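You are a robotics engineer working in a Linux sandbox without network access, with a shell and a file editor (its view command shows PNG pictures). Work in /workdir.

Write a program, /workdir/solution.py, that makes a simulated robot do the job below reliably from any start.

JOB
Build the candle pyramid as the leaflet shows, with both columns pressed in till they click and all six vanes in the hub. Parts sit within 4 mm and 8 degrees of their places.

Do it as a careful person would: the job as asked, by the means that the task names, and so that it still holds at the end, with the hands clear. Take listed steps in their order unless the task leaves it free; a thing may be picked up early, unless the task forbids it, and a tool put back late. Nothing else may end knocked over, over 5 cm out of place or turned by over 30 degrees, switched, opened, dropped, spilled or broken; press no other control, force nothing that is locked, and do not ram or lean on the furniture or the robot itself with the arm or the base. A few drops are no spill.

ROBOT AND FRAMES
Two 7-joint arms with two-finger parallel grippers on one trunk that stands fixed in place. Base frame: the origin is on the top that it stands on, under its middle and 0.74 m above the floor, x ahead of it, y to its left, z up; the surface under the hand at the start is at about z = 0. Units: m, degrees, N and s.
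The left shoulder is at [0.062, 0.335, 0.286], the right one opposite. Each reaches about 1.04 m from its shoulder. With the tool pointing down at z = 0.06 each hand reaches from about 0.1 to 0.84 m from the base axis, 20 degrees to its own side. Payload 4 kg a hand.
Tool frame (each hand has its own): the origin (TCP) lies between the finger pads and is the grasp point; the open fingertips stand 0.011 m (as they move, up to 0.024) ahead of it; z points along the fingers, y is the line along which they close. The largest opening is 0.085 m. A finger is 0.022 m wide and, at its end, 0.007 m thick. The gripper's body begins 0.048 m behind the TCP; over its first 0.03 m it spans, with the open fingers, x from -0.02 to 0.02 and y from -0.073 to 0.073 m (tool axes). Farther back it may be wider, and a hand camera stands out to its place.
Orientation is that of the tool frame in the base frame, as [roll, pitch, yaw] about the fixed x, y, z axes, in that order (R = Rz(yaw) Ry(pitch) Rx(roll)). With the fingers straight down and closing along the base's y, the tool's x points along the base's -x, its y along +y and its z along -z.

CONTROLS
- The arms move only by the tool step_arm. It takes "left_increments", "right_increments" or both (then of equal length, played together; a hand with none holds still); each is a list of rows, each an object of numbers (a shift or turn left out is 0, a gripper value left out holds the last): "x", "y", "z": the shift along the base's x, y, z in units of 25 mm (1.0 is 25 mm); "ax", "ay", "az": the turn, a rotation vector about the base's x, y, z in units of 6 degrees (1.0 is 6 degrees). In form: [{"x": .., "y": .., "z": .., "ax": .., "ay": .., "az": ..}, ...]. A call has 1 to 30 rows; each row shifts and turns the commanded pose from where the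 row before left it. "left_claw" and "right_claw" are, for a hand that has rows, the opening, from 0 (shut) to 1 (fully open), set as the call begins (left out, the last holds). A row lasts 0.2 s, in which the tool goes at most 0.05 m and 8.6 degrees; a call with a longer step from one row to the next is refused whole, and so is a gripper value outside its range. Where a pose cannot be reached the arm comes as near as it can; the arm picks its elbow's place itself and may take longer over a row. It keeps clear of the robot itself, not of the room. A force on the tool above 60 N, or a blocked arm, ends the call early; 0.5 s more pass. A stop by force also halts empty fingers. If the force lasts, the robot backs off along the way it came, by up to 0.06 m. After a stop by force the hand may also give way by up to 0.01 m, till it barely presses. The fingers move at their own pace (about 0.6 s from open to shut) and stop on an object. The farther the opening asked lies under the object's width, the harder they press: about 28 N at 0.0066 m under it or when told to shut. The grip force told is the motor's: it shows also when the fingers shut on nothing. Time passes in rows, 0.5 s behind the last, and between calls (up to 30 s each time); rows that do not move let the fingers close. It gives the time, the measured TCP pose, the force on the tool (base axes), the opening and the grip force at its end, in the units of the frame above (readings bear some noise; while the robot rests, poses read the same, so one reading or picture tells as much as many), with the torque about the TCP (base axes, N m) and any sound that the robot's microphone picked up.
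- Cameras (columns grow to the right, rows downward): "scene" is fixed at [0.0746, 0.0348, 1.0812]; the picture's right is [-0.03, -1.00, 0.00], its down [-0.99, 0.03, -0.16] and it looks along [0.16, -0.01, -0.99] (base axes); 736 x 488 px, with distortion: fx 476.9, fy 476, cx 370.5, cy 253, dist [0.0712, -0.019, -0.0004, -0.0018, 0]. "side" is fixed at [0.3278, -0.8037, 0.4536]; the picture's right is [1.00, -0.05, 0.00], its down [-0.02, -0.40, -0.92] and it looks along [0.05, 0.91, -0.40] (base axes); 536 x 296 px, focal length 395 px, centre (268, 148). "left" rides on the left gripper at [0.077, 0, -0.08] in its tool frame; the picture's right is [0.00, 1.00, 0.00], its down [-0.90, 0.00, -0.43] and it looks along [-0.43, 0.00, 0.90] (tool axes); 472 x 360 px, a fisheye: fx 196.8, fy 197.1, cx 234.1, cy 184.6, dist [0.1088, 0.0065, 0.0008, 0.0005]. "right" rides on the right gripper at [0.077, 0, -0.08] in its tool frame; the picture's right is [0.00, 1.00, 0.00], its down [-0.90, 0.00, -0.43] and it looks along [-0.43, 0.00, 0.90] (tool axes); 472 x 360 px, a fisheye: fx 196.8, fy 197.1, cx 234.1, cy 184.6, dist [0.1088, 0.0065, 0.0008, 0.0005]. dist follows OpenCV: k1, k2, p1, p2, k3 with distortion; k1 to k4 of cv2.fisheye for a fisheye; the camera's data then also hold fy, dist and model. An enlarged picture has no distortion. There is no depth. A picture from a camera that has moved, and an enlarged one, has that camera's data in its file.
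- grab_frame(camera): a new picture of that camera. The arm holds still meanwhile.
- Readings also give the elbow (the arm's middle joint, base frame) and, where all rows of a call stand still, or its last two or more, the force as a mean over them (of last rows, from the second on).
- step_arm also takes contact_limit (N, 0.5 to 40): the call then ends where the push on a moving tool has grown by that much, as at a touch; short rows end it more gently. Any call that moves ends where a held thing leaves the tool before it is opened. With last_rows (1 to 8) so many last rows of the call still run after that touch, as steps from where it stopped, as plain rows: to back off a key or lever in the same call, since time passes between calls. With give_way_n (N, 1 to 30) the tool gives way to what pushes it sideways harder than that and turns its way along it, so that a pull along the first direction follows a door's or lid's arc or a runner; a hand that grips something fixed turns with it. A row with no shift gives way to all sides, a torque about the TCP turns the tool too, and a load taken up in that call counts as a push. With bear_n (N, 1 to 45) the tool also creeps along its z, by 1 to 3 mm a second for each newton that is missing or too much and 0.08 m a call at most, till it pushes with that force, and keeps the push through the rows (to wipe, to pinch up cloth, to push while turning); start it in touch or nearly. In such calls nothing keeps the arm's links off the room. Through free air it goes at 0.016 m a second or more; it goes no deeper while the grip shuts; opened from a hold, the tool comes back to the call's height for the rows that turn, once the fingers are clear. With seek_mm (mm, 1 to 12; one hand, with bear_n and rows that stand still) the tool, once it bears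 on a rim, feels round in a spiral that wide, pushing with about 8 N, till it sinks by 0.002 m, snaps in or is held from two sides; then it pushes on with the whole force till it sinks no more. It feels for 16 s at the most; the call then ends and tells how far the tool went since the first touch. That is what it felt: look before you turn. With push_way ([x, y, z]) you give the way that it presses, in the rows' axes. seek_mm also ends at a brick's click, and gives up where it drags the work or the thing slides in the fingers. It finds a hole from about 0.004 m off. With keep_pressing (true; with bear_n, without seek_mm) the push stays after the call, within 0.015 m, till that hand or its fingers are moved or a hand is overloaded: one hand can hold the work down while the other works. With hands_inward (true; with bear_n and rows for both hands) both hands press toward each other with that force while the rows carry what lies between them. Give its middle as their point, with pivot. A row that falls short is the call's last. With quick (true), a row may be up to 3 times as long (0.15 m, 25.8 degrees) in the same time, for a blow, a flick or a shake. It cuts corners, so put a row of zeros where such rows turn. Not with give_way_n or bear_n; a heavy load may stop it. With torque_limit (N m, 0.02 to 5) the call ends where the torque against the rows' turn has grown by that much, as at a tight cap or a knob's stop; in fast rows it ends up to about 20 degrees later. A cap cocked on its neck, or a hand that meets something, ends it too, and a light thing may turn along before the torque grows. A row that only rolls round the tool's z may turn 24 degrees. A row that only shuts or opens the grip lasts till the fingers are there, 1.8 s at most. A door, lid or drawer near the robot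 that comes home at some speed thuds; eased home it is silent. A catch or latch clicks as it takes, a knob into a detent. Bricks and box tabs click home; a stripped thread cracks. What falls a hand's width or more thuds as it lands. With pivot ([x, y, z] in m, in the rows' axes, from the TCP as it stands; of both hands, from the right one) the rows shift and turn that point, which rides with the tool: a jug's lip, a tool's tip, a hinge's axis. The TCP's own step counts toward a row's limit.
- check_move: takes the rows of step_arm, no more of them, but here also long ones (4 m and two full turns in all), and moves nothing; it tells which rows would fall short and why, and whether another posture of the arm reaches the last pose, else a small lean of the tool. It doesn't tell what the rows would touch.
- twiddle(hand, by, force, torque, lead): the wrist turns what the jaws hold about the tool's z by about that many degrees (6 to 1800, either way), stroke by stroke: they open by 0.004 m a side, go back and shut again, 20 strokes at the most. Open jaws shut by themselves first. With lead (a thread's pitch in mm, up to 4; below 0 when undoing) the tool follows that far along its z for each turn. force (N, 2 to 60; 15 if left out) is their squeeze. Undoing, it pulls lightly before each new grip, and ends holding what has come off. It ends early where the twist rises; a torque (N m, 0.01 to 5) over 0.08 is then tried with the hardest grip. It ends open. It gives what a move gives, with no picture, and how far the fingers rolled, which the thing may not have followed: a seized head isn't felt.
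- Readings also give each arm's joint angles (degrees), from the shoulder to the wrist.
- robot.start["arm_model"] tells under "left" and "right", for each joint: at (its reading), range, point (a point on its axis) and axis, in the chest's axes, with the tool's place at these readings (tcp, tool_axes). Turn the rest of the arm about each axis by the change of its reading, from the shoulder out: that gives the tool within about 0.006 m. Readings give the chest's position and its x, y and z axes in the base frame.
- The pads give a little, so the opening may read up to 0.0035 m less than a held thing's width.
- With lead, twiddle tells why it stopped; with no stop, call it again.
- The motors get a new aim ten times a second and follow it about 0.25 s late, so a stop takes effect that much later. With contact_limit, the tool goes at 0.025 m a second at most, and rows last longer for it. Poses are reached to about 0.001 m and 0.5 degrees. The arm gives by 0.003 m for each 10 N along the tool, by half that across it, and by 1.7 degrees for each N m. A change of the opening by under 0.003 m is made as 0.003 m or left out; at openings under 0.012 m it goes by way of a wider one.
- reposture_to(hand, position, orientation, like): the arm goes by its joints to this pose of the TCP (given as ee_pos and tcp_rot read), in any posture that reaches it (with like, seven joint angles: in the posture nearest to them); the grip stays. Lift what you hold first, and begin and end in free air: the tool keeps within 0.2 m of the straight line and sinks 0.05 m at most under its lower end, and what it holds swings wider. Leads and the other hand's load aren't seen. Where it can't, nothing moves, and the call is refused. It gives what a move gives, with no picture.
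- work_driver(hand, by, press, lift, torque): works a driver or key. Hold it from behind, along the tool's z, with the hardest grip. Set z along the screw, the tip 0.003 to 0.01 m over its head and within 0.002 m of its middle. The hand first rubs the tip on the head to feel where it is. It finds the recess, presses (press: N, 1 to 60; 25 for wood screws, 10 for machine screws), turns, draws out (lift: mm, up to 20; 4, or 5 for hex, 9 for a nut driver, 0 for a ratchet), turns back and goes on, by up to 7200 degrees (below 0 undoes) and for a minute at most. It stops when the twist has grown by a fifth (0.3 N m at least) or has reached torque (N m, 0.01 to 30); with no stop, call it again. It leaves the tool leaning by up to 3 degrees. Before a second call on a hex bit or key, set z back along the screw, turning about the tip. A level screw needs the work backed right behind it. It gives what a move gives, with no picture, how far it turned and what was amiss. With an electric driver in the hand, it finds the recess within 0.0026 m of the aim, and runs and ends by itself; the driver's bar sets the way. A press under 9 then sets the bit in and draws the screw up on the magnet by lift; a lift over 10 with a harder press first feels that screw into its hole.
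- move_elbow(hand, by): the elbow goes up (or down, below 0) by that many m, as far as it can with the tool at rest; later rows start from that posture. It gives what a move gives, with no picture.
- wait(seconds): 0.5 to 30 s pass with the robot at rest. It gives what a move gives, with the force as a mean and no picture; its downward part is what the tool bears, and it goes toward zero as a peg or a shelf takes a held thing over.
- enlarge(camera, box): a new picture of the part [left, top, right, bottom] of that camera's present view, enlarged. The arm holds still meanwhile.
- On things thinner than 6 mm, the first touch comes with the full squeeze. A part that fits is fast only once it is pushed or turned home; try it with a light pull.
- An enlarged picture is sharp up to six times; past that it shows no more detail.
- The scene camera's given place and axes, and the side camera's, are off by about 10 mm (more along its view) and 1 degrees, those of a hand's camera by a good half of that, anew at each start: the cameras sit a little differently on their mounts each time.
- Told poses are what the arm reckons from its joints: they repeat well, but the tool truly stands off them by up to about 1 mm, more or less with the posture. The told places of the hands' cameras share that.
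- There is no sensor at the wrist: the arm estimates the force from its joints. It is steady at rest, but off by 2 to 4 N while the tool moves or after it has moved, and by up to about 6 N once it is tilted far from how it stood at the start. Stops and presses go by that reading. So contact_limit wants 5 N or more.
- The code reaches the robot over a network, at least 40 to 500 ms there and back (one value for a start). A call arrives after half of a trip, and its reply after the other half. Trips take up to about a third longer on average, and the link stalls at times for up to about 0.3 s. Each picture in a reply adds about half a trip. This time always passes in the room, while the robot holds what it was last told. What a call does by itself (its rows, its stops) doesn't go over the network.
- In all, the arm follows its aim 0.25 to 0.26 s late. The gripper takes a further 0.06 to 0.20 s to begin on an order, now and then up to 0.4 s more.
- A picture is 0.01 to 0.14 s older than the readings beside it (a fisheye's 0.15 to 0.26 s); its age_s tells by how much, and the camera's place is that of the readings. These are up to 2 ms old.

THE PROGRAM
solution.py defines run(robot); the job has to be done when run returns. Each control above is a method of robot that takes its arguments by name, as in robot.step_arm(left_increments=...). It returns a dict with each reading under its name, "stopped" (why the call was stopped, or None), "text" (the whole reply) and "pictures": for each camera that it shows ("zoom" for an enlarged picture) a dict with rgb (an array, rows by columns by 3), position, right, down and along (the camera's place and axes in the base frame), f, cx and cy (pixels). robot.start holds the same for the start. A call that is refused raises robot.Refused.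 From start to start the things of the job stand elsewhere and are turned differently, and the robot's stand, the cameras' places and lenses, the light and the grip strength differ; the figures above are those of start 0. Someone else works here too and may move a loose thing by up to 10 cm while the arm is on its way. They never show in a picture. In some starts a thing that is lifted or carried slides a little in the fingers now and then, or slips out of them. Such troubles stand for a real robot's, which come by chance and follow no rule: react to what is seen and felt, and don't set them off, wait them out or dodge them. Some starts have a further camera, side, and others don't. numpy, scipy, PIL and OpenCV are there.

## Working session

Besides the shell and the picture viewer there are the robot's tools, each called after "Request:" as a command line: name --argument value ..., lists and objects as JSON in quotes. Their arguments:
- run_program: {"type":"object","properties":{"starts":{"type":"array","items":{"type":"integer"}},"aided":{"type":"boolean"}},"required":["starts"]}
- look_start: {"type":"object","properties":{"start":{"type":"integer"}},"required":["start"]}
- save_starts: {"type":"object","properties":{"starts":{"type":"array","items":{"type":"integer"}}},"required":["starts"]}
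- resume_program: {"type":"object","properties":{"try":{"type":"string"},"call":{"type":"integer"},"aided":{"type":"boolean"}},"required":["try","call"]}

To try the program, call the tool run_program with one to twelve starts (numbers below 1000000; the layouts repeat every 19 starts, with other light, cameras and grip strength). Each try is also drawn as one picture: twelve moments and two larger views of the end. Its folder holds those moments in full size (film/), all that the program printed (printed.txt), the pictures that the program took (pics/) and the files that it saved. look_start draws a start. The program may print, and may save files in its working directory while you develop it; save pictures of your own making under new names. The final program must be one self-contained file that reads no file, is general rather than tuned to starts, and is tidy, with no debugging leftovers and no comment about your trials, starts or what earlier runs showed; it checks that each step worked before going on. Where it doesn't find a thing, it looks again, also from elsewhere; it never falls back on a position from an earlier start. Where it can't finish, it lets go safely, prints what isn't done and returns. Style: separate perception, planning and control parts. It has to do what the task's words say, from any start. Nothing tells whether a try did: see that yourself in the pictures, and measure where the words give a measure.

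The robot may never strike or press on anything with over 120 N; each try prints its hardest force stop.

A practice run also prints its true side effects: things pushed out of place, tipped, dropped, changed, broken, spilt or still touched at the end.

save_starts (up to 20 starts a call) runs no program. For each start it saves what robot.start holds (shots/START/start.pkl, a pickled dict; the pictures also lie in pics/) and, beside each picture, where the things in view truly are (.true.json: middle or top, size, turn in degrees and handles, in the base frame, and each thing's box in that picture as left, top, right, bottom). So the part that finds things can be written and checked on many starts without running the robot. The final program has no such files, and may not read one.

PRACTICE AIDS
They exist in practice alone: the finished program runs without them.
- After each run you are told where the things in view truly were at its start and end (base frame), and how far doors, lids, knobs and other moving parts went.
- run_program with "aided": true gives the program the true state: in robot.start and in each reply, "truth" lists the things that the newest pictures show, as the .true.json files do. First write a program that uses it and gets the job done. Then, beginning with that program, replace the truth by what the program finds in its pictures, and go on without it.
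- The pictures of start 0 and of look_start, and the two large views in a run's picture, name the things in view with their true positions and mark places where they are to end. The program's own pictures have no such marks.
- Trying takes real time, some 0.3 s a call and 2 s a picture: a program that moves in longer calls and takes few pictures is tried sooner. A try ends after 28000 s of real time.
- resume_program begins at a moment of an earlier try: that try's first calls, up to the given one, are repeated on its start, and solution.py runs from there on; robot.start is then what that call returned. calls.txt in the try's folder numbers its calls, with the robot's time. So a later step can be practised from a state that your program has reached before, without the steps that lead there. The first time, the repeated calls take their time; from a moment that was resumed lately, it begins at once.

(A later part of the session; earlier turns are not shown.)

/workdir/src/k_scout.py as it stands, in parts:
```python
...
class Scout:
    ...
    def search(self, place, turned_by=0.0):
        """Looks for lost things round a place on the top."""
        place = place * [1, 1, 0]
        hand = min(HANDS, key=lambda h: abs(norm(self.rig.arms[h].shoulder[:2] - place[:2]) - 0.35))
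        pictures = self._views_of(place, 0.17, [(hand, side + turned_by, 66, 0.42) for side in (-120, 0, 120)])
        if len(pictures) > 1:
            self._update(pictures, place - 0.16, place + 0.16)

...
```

```bash
cd /workdir && cat src/f_find.py dev/devbase.py dev/trace.py dev/sm.py dev/sim.py
```

```text
# ======================================================================================================================
# Perception 3: finding the parts by their colours, and checking them by their edges
# ======================================================================================================================

COLOURS = ("mat", "wood", "brown", "red", "green", "white")


def ramp(value, low, high):
    return np.clip((value - low) / (high - low), 0, 1)


def mat_colour(pictures):
    """The mat's colour as one camera shows it."""
    rgb = np.vstack([picture.smooth[::4, ::4].reshape(-1, 3) for picture in pictures]) / Picture.GRAIN
    green = (rgb[:, 1] > 1.03 * rgb[:, 0]) & (rgb[:, 1] > 1.06 * rgb[:, 2]) & (rgb[:, 1] > 50)
    return np.median(rgb[green], 0) if green.any() else np.array([128.0, 150.0, 123.0])


def colour_shares(rgb, mat):
    """How much some colours look like each of COLOURS, from 0 to 1."""
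    clipped = ramp(rgb.max(-1), 236, 250)
    red, green, blue = np.moveaxis(rgb * (np.array([0.85, 1, 0.82]) / mat).astype(np.float32), -1, 0)
    top = np.maximum(np.maximum(red, green), blue) + 0.03
    warm, yellow = (red - green) / top, (green - blue) / top
    scarlet = ramp(warm, 0.14, 0.26) * ramp(yellow - 0.3 * warm, 0.06, 0.0)
    timber = ramp(warm, -0.03, 0.04) * ramp(warm + yellow, 0.12, 0.24) * (1 - scarlet)
    pale = ramp(yellow - warm + 0.3 * (top - 1.2), -0.04, 0.08)
    fir = ramp(warm, -0.22, -0.32)
    return np.stack([ramp(warm, -0.03, -0.08) * (1 - fir) * ramp(yellow, 0.02, 0.08) * (1 - clipped),
                     np.maximum(timber * pale, clipped * (1 - scarlet) * ramp(warm, 0.2, 0.12)),
                     timber * (1 - pale), scarlet, fir,
                     np.maximum(ramp(warm, -0.09, -0.04), clipped) * ramp(yellow + np.maximum(warm, 0), 0.26, 0.16)
                     * ramp(top, 0.25, 0.45)], -1)


class Volume:
    """The colours that some pictures show, on average, through each cell of a box over the mat."""

    CELL, LEVEL = 2.5 * MM, 5 * MM

    def __init__(self, pictures, mats, low, high, top=0.155):
        self.low, self.count = np.array(low[:2]), np.ceil((np.array(high[:2]) - low[:2]) / self.CELL).astype(int)
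        self.heights = np.arange(0, top, self.LEVEL)
        images = []
        for picture in pictures:
            shares = colour_shares(picture.smooth / np.float32(Picture.GRAIN), mats[picture.hand])
            clear = ~picture.covered()[..., None]
            images.append((np.dstack([shares, clear]) * clear * 255).astype(np.uint8))
        self.colours = np.zeros((len(self.heights), *self.count, len(COLOURS)), np.uint8)
        self.free, self.seen = (np.zeros(self.colours.shape[:3], bool) for _ in range(2))
        for level, height in enumerate(self.heights):
            total = np.zeros((*self.count, len(COLOURS) + 1), np.uint16)
            for picture, image in zip(pictures, images):
                flat = self._flatten(picture, image, height)
                total += flat
                self.free[level] |= flat[..., 0] > 200
            self.seen[level] = total[..., -1] > 200
            self.colours[level] = total[..., :-1] * np.float32(255) / np.maximum(total[..., -1:], 300)

    def _flatten(self, picture, image, height):
        """An image of a picture, laid on the cells of one level."""
        cells = np.array([[0, self.CELL, self.low[0]], [self.CELL, 0, self.low[1]], [0, 0, height], [0, 0, 1]])
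        lens = np.array([[picture.focal, 0, picture.centre[0]], [0, picture.focal, picture.centre[1]], [0, 0, 1]])
        return cv2.warpPerspective(image, lens @ through(picture.chain)[:3] @ cells, self.count[::-1].tolist(),
                                   flags=cv2.INTER_LINEAR | cv2.WARP_INVERSE_MAP)

    def places(self, cells, height=0.0):
        return np.column_stack([self.low + cells * self.CELL, np.broadcast_to(height, len(cells))])

    def mat(self):
        """Points of the bare mat."""
        return self.places(np.argwhere(ndimage.binary_opening(self.colours[0, ..., 0] > 150, iterations=2)))

    def share(self, cells, points, colours):
        """For each cell, how much some points round it show their colours."""
        steps = np.round(points / [self.CELL, self.CELL, self.LEVEL]).astype(int)
        x, y = (np.clip(cells[:, k, None] + steps[:, k], 0, self.count[k] - 1) for k in (0, 1))
        return self.colours[np.clip(steps[:, 2], 0, len(self.heights) - 1), x, y, colours] / np.float32(255)

    def propose(self, kind, most):
        """The poses in which the colours best match a kind of part, as (match, pose)."""
        found = []
        for roll, pitch in RESTS[kind]:
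            period = 360 if pitch % 180 else OUTLINE_PERIODS.get(kind, 1)
            for level in (0.0,) if kind in ("base", "holder", "rack") else (0.0, 0.009, 0.018):
                found += self._match(SHAPES[kind], resting(kind, roll, pitch, level), period, most, 1 - 3 * level)
        return sorted(found, key=lambda entry: -entry[0])

    def _match(self, shape, rest, period, most, worth):
        inner, outer, colours, weights = template(shape, rest)
        key = np.flatnonzero(colours == np.bincount(colours).argmax())
        anchor = key[(norm(inner[key, :2]) - 0.01 * inner[key, 2]).argmin()]
        level = min(round(inner[anchor, 2] / self.LEVEL), len(self.heights) - 1)
        stride = 1 if shape.radius < 0.03 else 2 if shape.radius < 0.11 else 3
        marks = np.argwhere(self.colours[level, ::stride, ::stride, colours[anchor]] > 90) * stride
        best, yaws = np.zeros(self.count, np.float32), np.zeros(self.count, np.float32)
        for yaw in np.arange(0, period, 15 if shape.radius < 0.03 else 7.5):
            inside, outside = inner @ turn(Z, yaw).T, outer @ turn(Z, yaw).T
            cells = np.clip(marks - np.round(inside[anchor, :2] / self.CELL).astype(int), 0, self.count - 1)
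            cells = cells[self.share(cells, inside[::6], colours[::6]).mean(1) > 0.25]
            score = (self.share(cells, inside, colours) - 0.9 * self.share(cells, outside, colours)) @ weights
            better = score > best[tuple(cells.T)]
            best[tuple(cells[better].T)], yaws[tuple(cells[better].T)] = score[better], yaw
        peaks = np.argwhere((best > 0.2) & (best == ndimage.maximum_filter(best, 9)))
        peaks = peaks[np.argsort(-best[tuple(peaks.T)])[:most]]
        return [(worth * best[tuple(cell)], pose(place, turn(Z, yaws[tuple(cell)])) @ rest)
                for cell, place in zip(peaks, self.places(peaks))]

    def clutter(self, known, walls):
        """Points on all that stands on the mat and is none of the known (shape, pose). Leaflets lean on the back wall."""
        places = self.places(np.argwhere(np.ones(self.count))).reshape(*self.count, 3)
        from_back, from_left = (offset - places @ normal for normal, offset in walls)
        taken = np.zeros(self.count, np.uint8)
        for shape, where in known:
            for solid in shape.solids:
                cells = (carry(where, solid.corners)[:, :2] - self.low) / self.CELL
                cv2.fillConvexPoly(taken, cv2.convexHull(cells[:, ::-1].round().astype(np.int32)), 1)
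        ground = ~self.free[0] & self.seen[0] & (ndimage.distance_transform_edt(1 - taken) * self.CELL > 0.008)
        ground = ndimage.binary_opening(ground, np.ones((3, 3)))
        sheet = ndimage.uniform_filter(self.colours[0, ..., COLOURS.index("white")] / 255 * ground, 25) > 0.3
        sheet = np.maximum.accumulate(sheet & (from_back < 0.24), 0)
        ground |= ndimage.binary_erosion(sheet, iterations=8)
        paper = ndimage.binary_dilation(sheet, iterations=8) & ground
        tallest = np.where(paper, np.minimum(2.1 * self.CELL * np.cumsum(paper, 0) + 0.012, 0.28), 0.13)
        carved = np.where(self.free.any(0), self.free.argmax(0) * self.LEVEL, 1.0)
        heights = ndimage.grey_opening(np.minimum(tallest, np.where(sheet, 1.0, carved)) * ground, 3)
        heights = ndimage.maximum_filter(heights, 2)[::2, ::2]
        full = heights[..., None] > np.arange(0, 0.29, self.LEVEL)
        inside = (np.minimum(from_back, from_left) > 0.012)[::2, ::2, None]
        cells = np.argwhere(full & ~ndimage.binary_erosion(full, border_value=1) & inside)
        return self.places(2 * cells[:, :2] - 0.5, (cells[:, 2] + 1) * self.LEVEL)


def template(shape, rest):
    """Points just inside and just outside a part's outline from above, with their colours and weights."""
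    eye = carry(inverse(rest), 0.6 * Z)
    index, kinds = shape.candidates(eye)
    index = index[kinds == OUTLINE]
    index = index[::max(1, len(index) // 300)]
    index = index[~shape.hides(eye, shape.points[index], -0.04 * MM)]
    points, outward = carry(rest, shape.points[index]), unit(shape.outward[index] @ rest[:3, :3].T * [1, 1, 0])
    depth = np.clip(0.07 * shape.radius, 2.5 * MM, 6 * MM)
    inner, outer, owners = points - depth * outward, points + 1.5 * depth * outward, shape.owner[index]
    keep = np.flatnonzero(~shape.hides(eye, carry(inverse(rest), outer * [1, 1, 0]), 0.5 * MM))
    keep = keep[::max(1, len(keep) // 36)]
    middles = carry(rest, [solid.middle for solid in shape.solids])
    inner, outer = np.vstack([inner[keep], middles]), np.vstack([outer[keep], outer[keep[np.arange(len(middles)) % len(keep)]]])
    names = [shape.solids[k].colour for k in [*owners[keep], *range(len(middles))]]
    usable = np.array([name in COLOURS for name in names]) & (inner[:, 2] < 0.15)
    colours = np.array([COLOURS.index(name) for name in itertools.compress(names, usable)])
    weights = 1 / np.sqrt(np.bincount(colours)[colours])
    return inner[usable], outer[usable], colours, weights / weights.sum()


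def colour_support(sightings, mats):
    """How much the pictures show a shape's own colours just inside its outline."""
    shares = []
    for sighting in (s for s in sightings if len(s.points)):
        picture, shape = sighting.picture, sighting.shape
        names = [shape.solids[k].colour for k in shape.owner[sighting.index]]
        use = (sighting.kinds == OUTLINE) & np.isin(names, COLOURS)
        if use.any():
            inside = sighting.pixels[use] - sighting.normals[use] * max(2.0, 1.3 * MM * picture.focal / sighting.depth)
            looks = colour_shares(picture.sample(inside[None])[0], mats[picture.hand])
            looks[:, 1:3] = np.maximum(looks[:, 1:3], 0.7 * looks[:, 2:0:-1])
            shares.append(looks[np.arange(use.sum()), [COLOURS.index(n) for n in itertools.compress(names, use)]])
    return float(np.concatenate(shares).mean()) if shares else 0.0


def best_spin(kind, guess, pictures, blockers):
    """A round part's pose, turned about its axis to where the pictures show its holes."""
    def agreement(angle):
        sightings = [Sighting(picture, SHAPES[kind], [guess @ spin(angle)], blockers) for picture in pictures]
        return sum(s.agreement(np.zeros((1, 2)))[0] * len(s.points) for s in sightings if s.trace() >= 12)
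    return guess @ spin(max(np.arange(0, HOLE_PERIODS[kind], 4.0 if kind == "base" else 6.0), key=agreement))


def best_shift(sightings, middle, reach):
    """The shift of a thing, of up to reach along each axis, at which all pictures agree best with its edges."""
    steps = [np.arange(-(length // 0.002), length // 0.002 + 1) * 0.002 for length in reach]
    shifts = np.stack(np.meshgrid(*steps), -1).reshape(-1, 3)
    scores = sum(s.agreement(s.picture.project(middle + shifts) - s.picture.project(middle)) * len(s.points)
                 for s in sightings)
    return shifts[scores.argmax()]


def floats(shape, where, others):
    """Whether a thing touches neither the mat nor any of some other (shape, pose)."""
    points = carry(where, shape.skin[::max(1, len(shape.skin) // 200)])
    return carry(where, shape.corners)[:, 2].min() > 3 * MM and not any(
        other.holds(carry(inverse(at), points), 3 * MM).any() for other, at in others
        if norm(carry(at, other.middle) - points[0]) < other.radius + 2 * shape.radius)


def examine(kind, guess, pictures, mats, blockers=(), reach=(7, 7, 9), twist=(8, 8, 10), spun=False):
    """Fits a part to pictures from afar, from a guess that is off by up to reach in mm and by about the twist.

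    Its score tells how well edges and colours bear it out.
    """
    shape, middle = SHAPES[kind], carry(guess, SHAPES[kind].middle)
    sightings = [Sighting(picture, shape, [guess], blockers) for picture in pictures
                 if picture.shows(picture.project(middle), -shape.radius * picture.focal)]
    sightings = sorted((s for s in sightings if s.trace() >= 12), key=lambda s: -len(s.points))[:6]
    if not sightings:
        return Thing(kind, guess)
    guess, pictures = shifted(guess, best_shift(sightings, middle, np.array(reach) * MM)), [s.picture for s in sightings]
    place = Unknown(guess @ pose(shape.middle), np.array(reach) / 2, twist)
    sightings = [Sighting(picture, shape, [place, pose(-shape.middle)], blockers) for picture in pictures]
    support = fit(sightings, [place], rounds=(6, 4.5, 3.5, 2.5))
    found = place.value @ pose(-shape.middle)
    if kind in HOLE_PERIODS and not spun and support > 0.25:
        return examine(kind, best_spin(kind, found, pictures[:3], blockers), pictures, mats, blockers, reach, twist, True)
    return Thing(kind, found, support * min(1.0, 0.2 + colour_support(sightings, mats)) * (1 - 0.2 * floats(shape, found, blockers)))


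def levelled(thing):
    """The pose of a thing stood upright on the mat, if it nearly is so; else None."""
    lift = thing.middle[2] - thing.shape.middle[2]
    if thing.kind != "vane" and lean(thing.pose) < (25 if thing.kind == "knob" else 9) and lift < 2.5 * MM:
        rot = turn_onto(thing.pose[:3, 2], Z) @ thing.pose[:3, :3]
        return pose((thing.middle - rot @ thing.shape.middle) * [1, 1, 0], rot)
    return None


def polish(thing, pictures, mats, blockers):
    """Tries a vane the other way up and turned guesses for what fits poorly; what nearly stands on the mat is stood up."""
    chance = np.random.default_rng(0)
    if thing.kind == "vane":
        flipped = examine("vane", thing.pose @ pose(0.0096 * Z, turn(X, 180)), pictures, mats, blockers)
        thing = max(thing, flipped, key=lambda t: t.score + 0.03 * t.pose[2, 2])
    for _ in range(10):
        if thing.score < 0.68:
            about = thing.pose @ pose(thing.shape.middle)
            step = np.concatenate([np.zeros(3), chance.normal(0, min(0.25, 0.007 / thing.shape.radius), 3)])
            guess = nudged(about, step) @ pose(-thing.shape.middle)
            thing = max(thing, examine(thing.kind, guess, pictures, mats, blockers), key=lambda t: t.score)
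    guess = levelled(thing)
    if guess is not None and not any(shape.holds(carry(inverse(at), guess[None, :3, 3]), MM) for shape, at in blockers):
        standing = examine(thing.kind, guess, pictures, mats, blockers, (4, 4, 0.2), (0.1, 0.1, 5))
        if standing.score > 0.6 * thing.score:
< truncated lines 243-307 >
..."

    PLAY = {"base": ((1.5, 1.5, 0.5), (0.1, 0.1, 1)), "column": (0.3, (0.4, 0.4, 0.1)),
            "turntable": (0.4, (1.5, 1.5, 8)), "hub": (0.5, (1.5, 1.5, 8))}

    def __init__(self, things):
        self.unknowns = {}
        for thing in self.under(things):
            back = inverse(thing.carrier.pose) if thing.seat else np.eye(4)
            place = Unknown(back @ (thing.seat.nearest(thing.pose) if thing.seat else thing.pose), *self.PLAY[thing.kind])
            place.value, self.unknowns[thing] = back @ thing.pose, place

    @staticmethod
    def under(things):
        return list(dict.fromkeys(link for thing in things for link in thing.lineage))

    def chain(self, thing):
        return [self.unknowns[link] for link in thing.lineage]

    def fit(self, room, guides, pictures, reach, also=(), unknowns=(), part=None):
        """Fits some guides and what carries them to pictures, along with the sightings of a part and its unknowns.

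        What is seen well is moved in the room. Gives the support of the guides, and that of all the things.
        """
        things, hidden_by = self.under(guides), [(part.shape, part.pose)] if part else []
        sightings = {thing: [Sighting(picture, thing.shape, self.chain(thing), room.blockers(thing, part) + hidden_by)
                             for picture in pictures] for thing in things}
        before, everything = {thing: self.unknowns[thing].value for thing in things}, sum(sightings.values(), [])
        fit([*also, *everything], [*unknowns, *map(self.unknowns.get, things), *(p.wobble for p in pictures)], reach)
        for thing in things:
            if support_of(everything) > SEEN:
                self.unknowns[thing].keep()
                room.move(thing, through(self.chain(thing)))
            else:
                self.unknowns[thing].value = before[thing]
        return support_of([s for guide in guides for s in sightings[guide]]), support_of(everything)


def calibrate(pictures, things):
    """Fits each hand's camera mount and each arm's offset to pictures of big things; mends the pictures' chains."""
    lenses = {hand: Unknown(inverse(MOUNT), 6, 0.7) for hand in HANDS}
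    offsets = {hand: Unknown(np.eye(4), 0.7, 0.001) for hand in HANDS}
    places = [Unknown(thing.pose, (6, 6, 0.2), (0.03, 0.03, 4)) for thing in things]
    for picture in pictures:
        picture.chain = [picture.wobble, lenses[picture.hand], picture.chain[2], offsets[picture.hand]]
    sightings = [Sighting(picture, thing.shape, [place]) for picture in pictures for thing, place in zip(things, places)]
    sightings = [s for s in sightings if s.trace() > 60]
    unknowns = [*lenses.values(), *offsets.values(), *places, *{s.picture.wobble: 0 for s in sightings}]
    fit(sightings, unknowns, 0.016, (7, 5, 4))
    support = fit(sightings, unknowns)
    for thing, place in zip(things, places):
        thing.pose = place.value
    return lenses, {hand: -offset.value[:3, 3] for hand, offset in offsets.items()}, support
import pickle, time, json, traceback
np.set_printoptions(precision=3,suppress=True,linewidth=220)
LOG=[]; CALLS=[0]
_call=Rig.call
def call(self,name,**a):
    CALLS[0]+=1
    r=_call(self,name,**a)
    ex=[l for l in r['text'].split('\n') if l and not l.startswith(('left_','right_','t:','chest','left joints','right joints','stops so far'))]
    if name!='enlarge' and (ex or r['stopped']): print('  >> call',CALLS[0],name,'t=%.0f'%self.readings['t'],r['stopped'],ex)
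    if name=='enlarge':
        p=dict(r['pictures']['zoom']); p['rgb']=cv2.imencode('.png',p['rgb'])[1]
        p.update(hand=a['camera'],box=a['box'],T={h:self.tool(h) for h in HANDS},q={h:self.joints(h) for h in HANDS},opening={h:self.opening(h) for h in HANDS},t=self.readings['t'],call=CALLS[0],lens=self.lenses[a['camera']],offsets=dict(self.offsets),tag=TAG[0])
        LOG.append(p)
    return r
Rig.call=call
TAG=['']
def dd(a,b): return (difference(a,b)*[1e3,1e3,1e3,57.3,57.3,57.3]).round(2)
_out=[None]
def print(*a,**k):
    if _out[0] is None: _out[0]=open('dev.txt','w')
    _out[0].write(' '.join(str(x) for x in a)+'\n'); _out[0].flush()
import copy, os
def mm(v): return (np.asarray(v)*1e3).round(1)
def wrapm(cls,name,after=None,before=None):
    f=getattr(cls,name)
    def g(self,*a,**k):
        c=before(self,*a,**k) if before else None
        r=f(self,*a,**k)
        if after: after(self,r,c,*a,**k)
        return r
    setattr(cls,name,g)
VERB=[2]
def T(rig): return 't%.0f c%d'%(rig.readings['t'],CALLS[0])
CPU=[0]
def a_plan(s,r,c,scout,p):
    print('\nPLAN',T(s.rig),p.part.kind,mm(p.part.middle),'lean %.0f'%lean(p.part.pose),p.hand,type(p.seat).__name__,'cost %.0f/%.0f'%(p.grasp.cost,p.cost),'tilt %.0f side %.0f'%(180-lean(p.part.pose@p.tool),heading((p.part.pose@p.tool)[:3,0])),'cpu %.0f'%time.process_time())
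wrapm(Fitter,'__init__',a_plan)
wrapm(Scout,'confirm',lambda s,r,c,h,p:print(' confirm %.2f'%p.score,mm(p.middle-c[0]),'%.1f'%np.degrees(norm(difference(c[1],p.pose)[3:])),'pic',len(LOG)-1),lambda s,h,p:(TAG.__setitem__(0,'confirm'),p.middle,p.pose)[1:])
def a_meas(s,r,c,part,chain,stage,places,hands,reach):
    P=through(chain)
    print(' meas',''.join(h[0] for h in hands),'sup %.2f %.2f %.2f'%r,'part',dd(c[0],P).round(1),'guide',dd(c[1],stage.pose).round(1),'off',mm(P[:3,3]-stage.pose[:3,3]),'%.1f'%np.degrees(norm(difference(stage.nearest(P),P)[3:])),'pic',len(LOG)-len(hands))
    G=Places.under(stage.guides)
    for p in LOG[-len(hands):]: p['shown']=[(part.kind,P)]+[(g.kind,g.pose) for g in G]; p['others']=[(t.kind,t.pose) for t in s.room.things if t is not part and t not in G]; p['before']=c[0]
wrapm(Scout,'measure',a_meas,lambda s,part,chain,stage,*a:(TAG.__setitem__(0,'meas'),through(chain),stage.pose)[1:])
def a_insp(s,r,c,seats,*a):
    print('INSPECT',T(s.rig),'pics',c,'..',len(LOG)-1,'cpu %.0f'%time.process_time())
    for p in LOG[c:]: p['shown']=[(t.kind,t.pose) for t in s.room.things if t.lineage[0].kind=='base']; p['others']=[(t.kind,t.pose) for t in s.room.things if t.lineage[0].kind!='base']
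    for q in seats:
        if q.part: print('   ',q.part.kind,dd(q.nearest(q.part.pose),q.part.pose).round(1),'%.2f'%q.part.score,q.pushes_due or '')
wrapm(Scout,'inspect',a_insp,lambda s,*a:(TAG.__setitem__(0,'inspect'),len(LOG))[1])
wrapm(Room,'lose',None,lambda s,t:print(' LOSE',t.kind,t.state,mm(t.middle)))
def a_watch(s,r,c,hand,part,stage,*a):
    d=s.rig.camera(other_hand(hand))[:3,3]-stage.mouths().mean(0); print(' watch',r,T(s.rig),'side %.0f (own %.0f) elev %.0f dist %.2f cpu %.1f'%(heading(d),heading(s.rig.tool(hand)[:3,0]),90-angle_between(d,Z),norm(d),time.process_time()-c))
wrapm(Scout,'watch',a_watch,lambda s,*a:time.process_time())
wrapm(Fitter,'pick',lambda s,r,c:print(' picked',T(s.rig),'opening',mm(s.rig.opening(s.hand))))
def a_press(s,r,c,hand,goal): print('  press',T(s),'asked',mm(goal[2,3]-c[2,3]),'got',mm(s.tool(hand)[:3,3]-c[:3,3]),'F',s.force(hand))
wrapm(Rig,'press',a_press,lambda s,hand,goal:s.tool(hand))
wrapm(Fitter,'_enter',lambda s,r,c,st:print(' entered',T(s.rig),'off',mm(s.part.pose[:3,3]-st.pose[:3,3])))
wrapm(Fitter,'insert',lambda s,r,c,st:print(' inserted',T(s.rig),'clicked',s.clicked,'off',mm(s.part.pose[:3,3]-st.pose[:3,3]),'F',s.rig.force(s.hand)))
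wrapm(Mover,'park',lambda s,r,c,h,*a:print(' park',h,r,T(s.rig)))
def a_glide(s,r,c,hand,stops,step=.04,*a,**k):
    if VERB[0]>2 and stops and step<.02: print('    glide',mm(stops[-1][:3,3]-c[:3,3]),'miss',mm(s.tool(hand)[:3,3]-stops[-1][:3,3]),'%.2f'%np.degrees(norm(difference(stops[-1],s.tool(hand))[3:])),'F',s.force(hand))
wrapm(Rig,'glide',a_glide,lambda s,hand,*a,**k:s.tool(hand))
def a_survey(s,r,c,*a):
    print('SURVEY',T(s.rig),'lost',[t.kind for t in s.room.kit if t.state==LOST],' '.join('%s%.0f'%(t.kind[:2],100*t.score) for t in s.room.things),'cpu %.0f'%time.process_time())
for n in('first_survey','survey','search'): wrapm(Scout,n,a_survey,lambda s,*a:TAG.__setitem__(0,'survey'))
def state(job):
    """the world model, for resuming"""
    pack=lambda t:None if t is None else job.room.kit.index(t)
    return dict(kit=[(t.pose,t.score,t.state,None) for t in job.room.kit],walls=job.room.walls,clutter=job.room.clutter,lenses=job.rig.lenses,offsets=job.rig.offsets,mats=job.scout.mats,seats=[[pack(s.part) for s in g] for g in job.steps],readings={k:v for k,v in job.rig.readings.items() if k!='pictures'},call=CALLS[0])
def restore(job,S):
    kit=job.room.kit
    for t,(p,sc,st,c) in zip(kit,S['kit']): t.pose,t.score,t.state=p,sc,st
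    job.room.walls,job.room.clutter,job.rig.lenses,job.rig.offsets,job.scout.mats=S['walls'],S['clutter'],S['lenses'],S['offsets'],S['mats']
    for g,ps in zip(job.steps,S['seats']):
        for s,p in zip(g,ps):
            if p is not None: s.book(kit[p])
    CALLS[0]=S['call']; job.rig.aims={h:job.rig.tool(h) for h in HANDS}
def b_fit(s,*a):
    os.makedirs('st',exist_ok=True); S=state(s); S['clutter']=S['clutter'].astype(np.float32); pickle.dump(S,open('st/%d.pkl'%CALLS[0],'wb')); flush()
def flush():
    os.makedirs('lg',exist_ok=True)
    for i,p in enumerate(LOG):
        if p is not None: pickle.dump(p,open('lg/%d.pkl'%i,'wb')); LOG[i]=None
wrapm(Job,'advance',None,b_fit)
RESUME=None
if os.path.exists('/workdir/dev/resume.txt'): RESUME=open('/workdir/dev/resume.txt').read().split()
_run=run
def run(robot):
    t0=time.time()
    try:
        if RESUME:
            S=pickle.load(open(f'/workdir/runs/{RESUME[0]}/st/{RESUME[1]}.pkl','rb')); robot.start={**S['readings'],**robot.start}
            globals()['find_walls']=lambda d:S['walls']; robot.start['pictures']={'scene':None}
            Scout.first_survey=lambda s,*a:None
            _init=Job.__init__
            def init(s,r): _init(s,r); restore(s,S)
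            Job.__init__=init
        _run(robot)
    except Exception: print(traceback.format_exc())
    flush(); print('END real %.0f cpu %.0f calls %d'%(time.time()-t0,time.process_time(),CALLS[0]))
"""sm.py RUNPREFIX: condensed traces"""
import sys,glob,re
for d in sorted(glob.glob(f'/workdir/runs/{sys.argv[1]}*'),key=lambda d:int(d.split('start')[1])):
    try: L=open(d+'/dev.txt').read().split('\n')
    except FileNotFoundError: continue
    out=[]; dips=0; cur=None
    for l in L:
        if l.startswith('PLAN'):
            w=l.split(); kind=w[3]; typ=re.search(r'(left|right) (\w+)',l); t={'Seat':'','BarSeat':'','Spot':'>','NoneType':'!'}[typ[2]]
            out.append(f'{t}{kind[:3]}{typ[1][0].upper()}'); cur=w[2]; dips=0
        elif l.startswith(' watch'): dips+=1
        elif l.startswith(' inserted') and dips>1+out[-1].startswith('bar'): out[-1]+=f'*{dips}'
        elif l.startswith('Setback'): out.append(f'\n   [{cur} {l[9:100]}]')
        elif l.startswith('SURVEY'): m=re.search(r'c(\d+) lost \[(.*?)\]',l); out.append(f"S{m[1]}({m[2].replace(chr(39),'').replace(' ','')})")
        elif l.startswith('INSPECT'): out.append('I'+l.split()[2][1:])
        elif l.startswith('  >> call') and 'snap' not in l: out.append('{'+re.sub(r'\s+',' ',l[10:])[:110]+'}')
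        elif l.startswith(' LOSE') and 'fitted' in l: out.append('UNBOOK-'+l.split()[1])
        elif l.startswith(('The pyr','Not fitted','END')) or 'Error' in l: out.append('\n   '+l[:150])
    s=' '.join(out); s=re.sub(r'(\n   \[\w+ (no \w.*?taken\.)\] S\d+\([a-z,]*\) ){3,}',r'\n   [many: \2] ',s)
    print(d[14:]+':',s)
"""offline kinematic stand-in: python3 sim.py RUN CALL  (perception is taken as perfect)"""
import os,sys; os.environ['OPENBLAS_NUM_THREADS']='1'
import pickle,glob,time,traceback
src=''.join(open(f).read() for f in sorted(glob.glob('/workdir/src/*.py')))
open('/tmp/simsrc.py','w').write(src); exec(compile(src,'/tmp/simsrc.py','exec'))
np.set_printoptions(precision=3,suppress=True,linewidth=220)
LOG=[None]*4; CALLS=[0]; TAG=['']
def dd(a,b): return (difference(a,b)*[1e3,1e3,1e3,57.3,57.3,57.3]).round(2)
WIDTH={}
class Fake:
    class Refused(Exception): pass
    def __init__(s,S):
        s.start=dict(S['readings']); s.start['pictures']={'scene':None}
        s.r={k:v for k,v in s.start.items() if k not in('pictures','arm_model')}; s.r['text']=''; s.r['stopped']=None
        s.arm={h:Arm(s.start['arm_model'][h],np.array(s.start['chest position'])) for h in HANDS}
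    def set(s,h,q,T):
        s.r[h+'_joint angles']=q; s.r[h+'_ee_pos']=T[:3,3]; s.r[h+'_tcp_rot']=Rotation.from_matrix(T[:3,:3]).as_euler('xyz',degrees=True)
    def step_arm(s,**a):
        CALLS[0]+=1; s.r['text']=''
        for h in HANDS:
            if h+'_increments' in a:
                T=pose(s.r[h+'_ee_pos'],Rotation.from_euler('xyz',s.r[h+'_tcp_rot'],degrees=True).as_matrix()); Ts=[]
                for r in a[h+'_increments']:
                    N=pose(T[:3,3]+.025*np.array([r.get(k,0) for k in 'xyz']),Rotation.from_rotvec([6*r.get(k,0) for k in('ax','ay','az')],degrees=True).as_matrix()@T[:3,:3]); Ts+=line(T,N); T=N; s.r['t']+=.2
                q=s.arm[h].follow(np.array(s.r[h+'_joint angles']),Ts)
                if q is None: print('  !! cannot follow',h,np.round(s.r[h+'_joint angles'])); s.r['t']+=.7; return dict(s.r,stopped='blocked')
                s.set(h,q[-1],T)
                if h+'_claw' in a: s.r[h+'_opening']=a[h+'_claw']*.085 or WIDTH[h]
        s.r['t']+=.7; return dict(s.r)
    def reposture_to(s,hand,position,orientation,like):
        CALLS[0]+=1; s.r['t']+=1+np.abs(np.array(like)-s.r[hand+'_joint angles']).max()/20; s.set(hand,np.array(like),s.arm[hand].tool(np.array(like))); return dict(s.r)
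Scout.confirm=lambda s,h,p:True
Scout.measure=lambda s,*a:(1.,1.,1.)
for n in('first_survey','survey','search','inspect'): setattr(Scout,n,lambda s,*a:None)
def sink(s,stage,push):
    s.rig.press(s.hand,shifted(s.rig.aims[s.hand],-(s._height(stage)+min(push,0))*stage.pose[:3,2])); s.rig.clicks+=push>.004; return s._height(stage)
Fitter._sink=sink
_fi=Fitter.__init__
def fi(s,scout,plan): _fi(s,scout,plan); WIDTH[plan.hand]=plan.grasp.width
Fitter.__init__=fi
t=open('/workdir/dev/trace.py').read()
t=t[:t.index('def b_fit')]
t='\n'.join(l for l in t.split('\n') if not l.startswith(("wrapm(Scout,'confirm'","wrapm(Scout,'measure'","wrapm(Scout,'inspect'","wrapm(Rig,'press'","wrapm(Fitter,'_enter'","wrapm(Fitter,'insert'","wrapm(Fitter,'pick'","for n in('first_s")))
exec(t)
def make(run,call=None):
    fs=sorted(glob.glob(f'/workdir/runs/{run}*/st/*.pkl'),key=lambda f:int(os.path.basename(f)[:-4]))
    S=pickle.load(open(fs[0] if call is None else [f for f in fs if f.endswith(f'/{call}.pkl')][0],'rb'))
    globals()['find_walls']=lambda d:S['walls']
    job=Job(Fake(S)); restore(job,S); job.rig.aims={h:job.rig.tool(h) for h in HANDS}; return job
if __name__=='__main__':
    d='/workdir/runs/sim_'+sys.argv[1].replace('sim_','')+'/st'; os.makedirs(d,exist_ok=True)
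    wrapm(Job,'advance',None,lambda s:pickle.dump(state(s),open(d+'/%d.pkl'%CALLS[0],'wb')))
    job=make(*sys.argv[1:]); job.build(); job.finish(); print('END t %.0f cpu %.0f'%(job.rig.readings['t'],time.process_time()))
```

```bash
cd /workdir && sed -n 238,312p src/f_find.py; python3 - <<'E'
import re
p='dev/devbase.py'; s=open(p).read()
s=s.replace("'stops so far'))","'stops so far','head pan'))"); open(p,'w').write(s)
p='dev/sm.py'; s=open(p).read()
s=s.replace("and 'snap' not in l:","and 'snap' not in l and not re.search(r\"None \\['head pan[^']*'\\]$\",l):"); open(p,'w').write(s)
E
python3 dev/sm.py 017 | cut -c1-600
```

```text
            thing = max(thing, examine(thing.kind, guess, pictures, mats, blockers), key=lambda t: t.score)
    guess = levelled(thing)
    if guess is not None and not any(shape.holds(carry(inverse(at), guess[None, :3, 3]), MM) for shape, at in blockers):
        standing = examine(thing.kind, guess, pictures, mats, blockers, (4, 4, 0.2), (0.1, 0.1, 5))
        if standing.score > 0.6 * thing.score:
            return replace(standing, score=max(standing.score, thing.score))
    lowest = thing.corners[:, 2].min()
    return replace(thing, pose=shifted(thing.pose, -lowest * Z)) if abs(lowest) < 2.5 * MM else thing


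def overlap(one, other):
    """Whether two things can't both be where they are."""
    if norm(one.middle - other.middle) > one.shape.radius + other.shape.radius:
        return False
    for a, b in ((one, other), (other, one)):
        points = carry(inverse(b.pose) @ a.pose, a.shape.skin[::max(1, len(a.shape.skin) // 200)])
        if b.shape.holds(points, 1.5 * MM).mean() > 0.33:
            return True
    return False


def best_of(things, wanted, known):
    """The best things, up to so many of each wanted kind, that stand neither in each other nor in the known ones."""
    kept = []
    for thing in sorted(things, key=lambda t: -t.score):
        if (sum(k.kind == thing.kind for k in kept) < wanted[thing.kind] and thing.corners[:, 2].min() > -4 * MM
                and not any(overlap(thing, k) for k in known + kept)):
            kept.append(thing)
    return kept


def find_parts(volume, pictures, mats, wanted, known, lost):
    """Up to so many things of each wanted kind that the pictures show besides the known ones, some perhaps where lost."""
    blockers = [(thing.shape, thing.pose) for thing in known]
    found = [examine(thing.kind, thing.pose, pictures, mats, blockers) for thing in lost if thing.pose is not None]
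    for kind, count in wanted.items():
        tried, others = [], known + [thing for thing in found if thing.score > 0.6]
        blockers = [(thing.shape, thing.pose) for thing in others]
        proposals = volume.propose(kind, count + 4)
        for match, guess in proposals:
            hunch = Thing(kind, guess)
            rivals = [(m, t) for m, t in tried if norm(t.middle - hunch.middle) < 0.02]
            sure = [t for _, t in tried if t.score > 0.7]
            if (len(rivals) >= 4 or any(match < 0.65 * m for m, _ in rivals) or len(tried) > 5 * count + 10
                    or (len(sure) >= 2 * count and match < 0.5 * proposals[0][0])
                    or any(overlap(hunch, other) for other in others)):
                continue
            tried.append((match, examine(kind, guess, pictures, mats, blockers)))
        found += [thing for _, thing in tried if thing.score > 0.25]
    found = best_of(found, wanted, known)
    found = [polish(thing, pictures, mats, [(t.shape, t.pose) for t in known + found if t is not thing]) for thing in found]
    return best_of([thing for thing in found if thing.score > 0.45], wanted, known)


def best_turn(carrier, riders, pictures, blockers):
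    """The angle by which a carrier has turned about its axis, going by the edges of itself and its riders."""
    def agreement(angle):
        move = carrier.pose @ spin(angle) @ inverse(carrier.pose)
        sightings = [Sighting(picture, thing.shape, [move @ thing.pose], blockers)
                     for picture in pictures for thing in (carrier, *riders)]
        return sum(s.agreement(np.zeros((1, 2)))[0] * len(s.points) for s in sightings if s.trace() >= 12)
    rough = max(np.arange(-180.0, 180.0, 6.0), key=lambda angle: agreement(angle) * (1 - 0.0002 * abs(angle)))
    return max(rough + np.arange(-3.0, 3.1, 1.5), key=agreement)


class Places:
    """Unknown poses for some things of the pyramid and for all that carries them, each on its carrier.

    Each is as doubtful as its play makes it, in mm and in degrees.
    """

    PLAY = {"base": ((1.5, 1.5, 0.5), (0.1, 0.1, 1)), "column": (0.3, (0.4, 0.4, 0.1)),
            "turntable": (0.4, (1.5, 1.5, 8)), "hub": (0.5, (1.5, 1.5, 8))}

    def __init__(self, things):
017_start19: S44() colR {54 step_arm t=123 stopped in row 6 (right hand): the held thing left the tool; the commanded pose is now the m} 
   [c44 the right hand didn't arrive: stopped in row 6 (right hand): the held thing left the tool; ] S62() colR S128() 
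   [many: no column could be taken.] 
   [c62 no column could be taken.] 
   Not fitted: 1 column, 1 turntable, 3 tree or toadstool, 4 candle, 1 bar, 2 knob, 1 hub, 6 vane 
   END real 855 cpu 176 calls 425
017_start20: S49() colR colR turR treR !turL toaR !turL treR canR canR canR canR I417 barL knoR !knoL !knoL knoR !knoL hubL vanR vanL vanL vanL vanR S800() 
   [many: no vane could be taken.] 
   [c731 no vane could be taken.] 
   Not fitted: 1 vane 
   END real 2708 cpu 454 calls 1094
017_start21: S47() colR colR turR !turR treR !turR toaR !turR treR canR canR canR canR I422 barL knoR !knoR knoL !knoR hubR vanL vanL vanR vanR vanR vanL I814 
   The pyramid is built. 
   END real 1965 cpu 181 calls 816
017_start22: S44() colR 
   [c44 the column and its seat weren't seen well.] I116 S126() colR 
   [c126 the column and its seat weren't seen well.] I176 S182() colR 
   [c182 the column didn't go in.] I299 S308() colL colL turR toaR !turR treR !turR treR canR canR canR canR I665 barL knoL !knoR knoL !knoL hubR vanL vanL vanL vanL vanL S1041() 
   [many: no vane could be taken.] 
   [c980 no vane could be taken.] 
   Not fitted: 1 vane 
   END real 3407 cpu 473 calls 1343
017_start23: S46() colR colR turR toaL !turL treR !turR treL canR canR canR canR !canL I412 barL knoR !knoR knoR !knoL hubL vanL*2 vanL vanL vanL {691 step_arm t=1367 stopped in row 7 (left hand): the held thing left the tool; the commanded pose is now the } 
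   [c682 the left hand didn't arrive: stopped in row 7 (left hand): the held thing left the tool; th] S699() vanR 
   [c699 the right hand found no way to the vane.] vanR 
   [c701 the right hand found no way to the vane.] vanL !vanR vanR 
   [c751 the right hand found no way to the vane.] vanR 
   [c756 the right hand found no way to the vane.] vanR 
   [c758 the right hand found no way to the vane.] vanR 
   [c760 the right hand found no way to the vane.] vanR 
   [c762 the right hand found no way to the vane.] vanR 
   [c764 the right hand found no way to the vane.] vanR 
   [c766 the right hand found no way to the vane.] vanR 
   [c768 the right hand found no way to the vane.] vanR 
   [c770 the right hand found no way to the vane.] vanR 
   [c772 the right hand found no way to the vane.] 
   Not fitted: 2 vane 
   END real 1999 cpu 183 calls 776
017_start24: S50() colL colL turL !turL treL !turL toaL !turL treL canL canL canL canR I450 barL 
   [c450 the bar isn't where it was.] I466 S472() barL knoL !knoL knoL !knoL hubL vanL 
   [c637 the vane wasn't seen in its seat.] I680 vanL vanL vanR vanL S844() 
   [many: no vane could be taken.] 
   [c780 no vane could be taken.] 
   Not fitted: 1 vane 
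   END real 3174 cpu 514 calls 1147
017_start25: S43() colR colR turR {119 step_arm t=261 stopped in row 6 (right hand): the held thing left the tool; the commanded pose is now the } 
   [c110 the right hand didn't arrive: stopped in row 6 (right hand): the held thing left the tool; ] S127() turR toaR 
   [c160 the toadstool isn't where it was.] S172() toaR*2 !turL treR !turL S307() 
   [many: no tree or toadstool could be taken.] 
   [c262 no tree or toadstool could be taken.] 
   Not fitted: 1 tree or toadstool, 4 candle, 1 bar, 2 knob, 1 hub, 6 vane 
   END real 1345 cpu 229 calls 607
017_start26: S45() colR colL turL treL !turL treL !turL toaL canR canR canR canR I408 barL knoL knoL !knoL hubL vanL vanL vanL 
   [c615 the vane and its seat weren't seen well.] UNBOOK-tree I665 S671(tree) S680(tree) S710(tree) S744(tree) 
   [c615 no tree or toadstool could be taken.] S756(tree) S788() S819(tree) 
   [c615 no tree or toadstool could be taken.] S831() S862(tree) 
   [c615 no tree or toadstool could be taken.] S871() S902(tree) 
   [c615 no tree or toadstool could be taken.] S908(tree) S944(tree) S976() 
   [c615 no tree or toadstool could be taken.] S1007(tree) 
   [c615 no tree or toadstool could be taken.] S1019() S1050(tree) 
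   [c615 no tree or toadstool could be taken.] S1059() S1090(tree) 
   [c615 no tree or toadstool could be taken.] S1096(tree) S1133(tree) S1165() 
   [c615 no tree or toadstool could be taken.] 
   Not fitted: 1 tree or toadstool, 4 vane 
   END real 2787 cpu 492 calls 1167
```

```bash
cd /workdir/dev && cat d4.py dbg.py d1.py; for r in 19 20 22 23 24 25 26; do echo $r $(ls ../runs/017_start$r/st | sed 's/.pkl//' | sort -n | tr '\n' ' '); done; ls ../runs/017_start20 ../runs/017_start20/film
```

```text
from sim import *
for c in (848,868):
    job=make('016_start0',c); seats=job.open_seats(); v=[t for t in job.room.all('vane') if t.state==LOOSE][0]
    print(c,mm(v.middle),Rotation.from_matrix(v.pose[:3,:3]).as_euler('xyz',degrees=True),mm(v.corners[:,2].min()),'seat heading',[heading(s.pose[:3,0]) for s in seats])
    P=job.mover.planner(v)
    for g in GRASPS['vane']+SHIFTING_GRASPS['vane']:
        pk=P.picks(v,g)
        if pk: print(' ',g in GRASPS['vane'],'%.0f w%.1f'%(g.cost,g.width*1e3),len(pk),'%.0f'%min(p[0] for p in pk),['%.0f'%P.cheapest(h,pk)[0] for h in HANDS],['%.0f'%P._landing(seats,g,h)[0] for h in HANDS] if g in GRASPS['vane'] else '')
    for pl in P.clearings():
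        out=[]
        for yaw in range(0,360,45):
            sp=Spot('vane',pose(pl+.001*Z,turn(Z,yaw))@resting('vane',-34,9)); r=P.transfer(Thing('vane',sp.pose),seats); out.append(r and '%s%.0f'%(r.hand[0],r.cost))
        print(mm(pl),out)
"""drawing and route diagnosis for sim"""
def draw(job,out='/workdir/view/a.png',extra=()):
    ims=[]
    pts=[(np.vstack([p for p,_ in job.room.clouds()]),(120,120,120))]
    for ax,(i,j,sx,sy,ox,oy) in {'top':(1,0,-1,-1,450,520),'back':(1,2,-1,-1,450,520)}.items():
        im=np.full((600,900,3),255,np.uint8); S=600
        P=lambda p:(int(ox+sx*S*p[i]),int(oy+sy*S*p[j]))
        for q,c in pts:
            for p in q[::2]: cv2.circle(im,P(p),0,c,-1)
        for h,c in zip(HANDS,((200,0,0),(0,0,200))):
            for b,r in zip(job.rig.arms[h].balls(job.rig.joints(h)),Arm.GIRTHS): cv2.circle(im,P(b),int(r*S),c,1)
            for p in carry(job.rig.tool(h),gripper_shape(job.rig.opening(h)).skin): cv2.circle(im,P(p),0,c,-1)
        for T_ in extra:
            for p in carry(T_,gripper_shape(.02).skin): cv2.circle(im,P(p),0,(0,160,0),-1)
        ims.append(im)
    cv2.imwrite(out,np.hstack(ims))
def why(job,hand,stops,opening=0):
    m=job.mover; sp=m.space(hand); load=m.loads[hand]; span=max(job.rig.opening(hand),opening); here=sp.arm.tool(sp.joints)
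    print('joints',sp.joints.round(),'arm gap',mm(sp.arm_gap(sp.joints)),'hand gap',mm(sp.gap(here,span,load)),'stops',[mm(sp.gap(t,span,load)) for t in stops],'posture',sp.posture(stops))
    best=sp.posture(stops)[0]
    for h in TRAVEL_HEIGHTS if best is not None else ():
        a,r=sp._exit(sp.joints,here,h,span,load); b,_=sp._exit(best,stops[0],h,span,load)
        if a is None or b is None: print(h,'exit',a is not None,b is not None); continue
        p=sp.posture([b,*stops])[0]
        print(h,'exits',mm(a[:3,3]-here[:3,3]),mm(sp.gap(a,span,load)),mm(b[:3,3]-stops[0][:3,3]),mm(sp.gap(b,span,load)),'from',r.round(),'post',None if p is None else p.round(),'trace',p is not None and sp.trace(p,stops) is not None,'swing',p is not None and bool(sp._swing(r,p,span,load)))
from sim import *; import sim; exec(open('dbg.py').read())
job=make(*sys.argv[1:3])
_tr=Mover._try_route
def tr(s,hand,stops,opening=0.):
    t=time.process_time(); r=_tr(s,hand,stops,opening); print(' route',hand,r,'%.1f s'%(time.process_time()-t),s.rig.joints(hand).round())
    if not r and s.loads[hand] is not None: why(job,hand,stops,opening); draw(job,extra=stops); sys.exit()
    return r
Mover._try_route=tr
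job.build()
19 44 56 62 94 128 160 193 225 258 290 324 358 390
20 49 83 118 148 175 217 263 300 337 368 405 417 459 492 509 524 555 572 602 636 670 699 731 768 800 832 865 897 928 959 993 1027 1059
22 44 105 116 126 167 176 182 282 299 308 343 379 411 440 479 518 551 585 619 655 665 710 747 764 799 816 850 883 920 951 980 1009 1041 1075 1107 1139 1171 1204 1235 1272 1307
23 46 76 112 143 174 214 256 290 319 352 389 402 412 454 491 502 538 555 586 621 654 682 693 699 701 703 736 751 756 758 760 762 764 766 768 770 772
24 50 86 122 157 198 240 285 318 357 392 437 450 454 466 472 518 548 563 595 608 637 669 680 711 741 780 812 844 878 911 943 978 1009 1043 1074 1108
25 43 78 110 121 127 160 163 172 214 262 307 339 374 408 441 473 504 538 570
26 45 77 111 143 173 214 253 289 328 365 398 408 451 483 512 529 558 586 615 653 665 710 744 788 819 831 862 871 902 944 976 1007 1019 1050 1059 1090 1133
../runs/017_start20:
calls.txt
dev.txt
film
film.png
lg
pics
printed.txt
solution.py
st

../runs/017_start20/film:
00_0s.png
01_63s.png
02_144s.png
03_231s.png
04_325s.png
05_501s.png
06_691s.png
07_1005s.png
08_1183s.png
09_1462s.png
10_1761s.png
11_2095s.png
```

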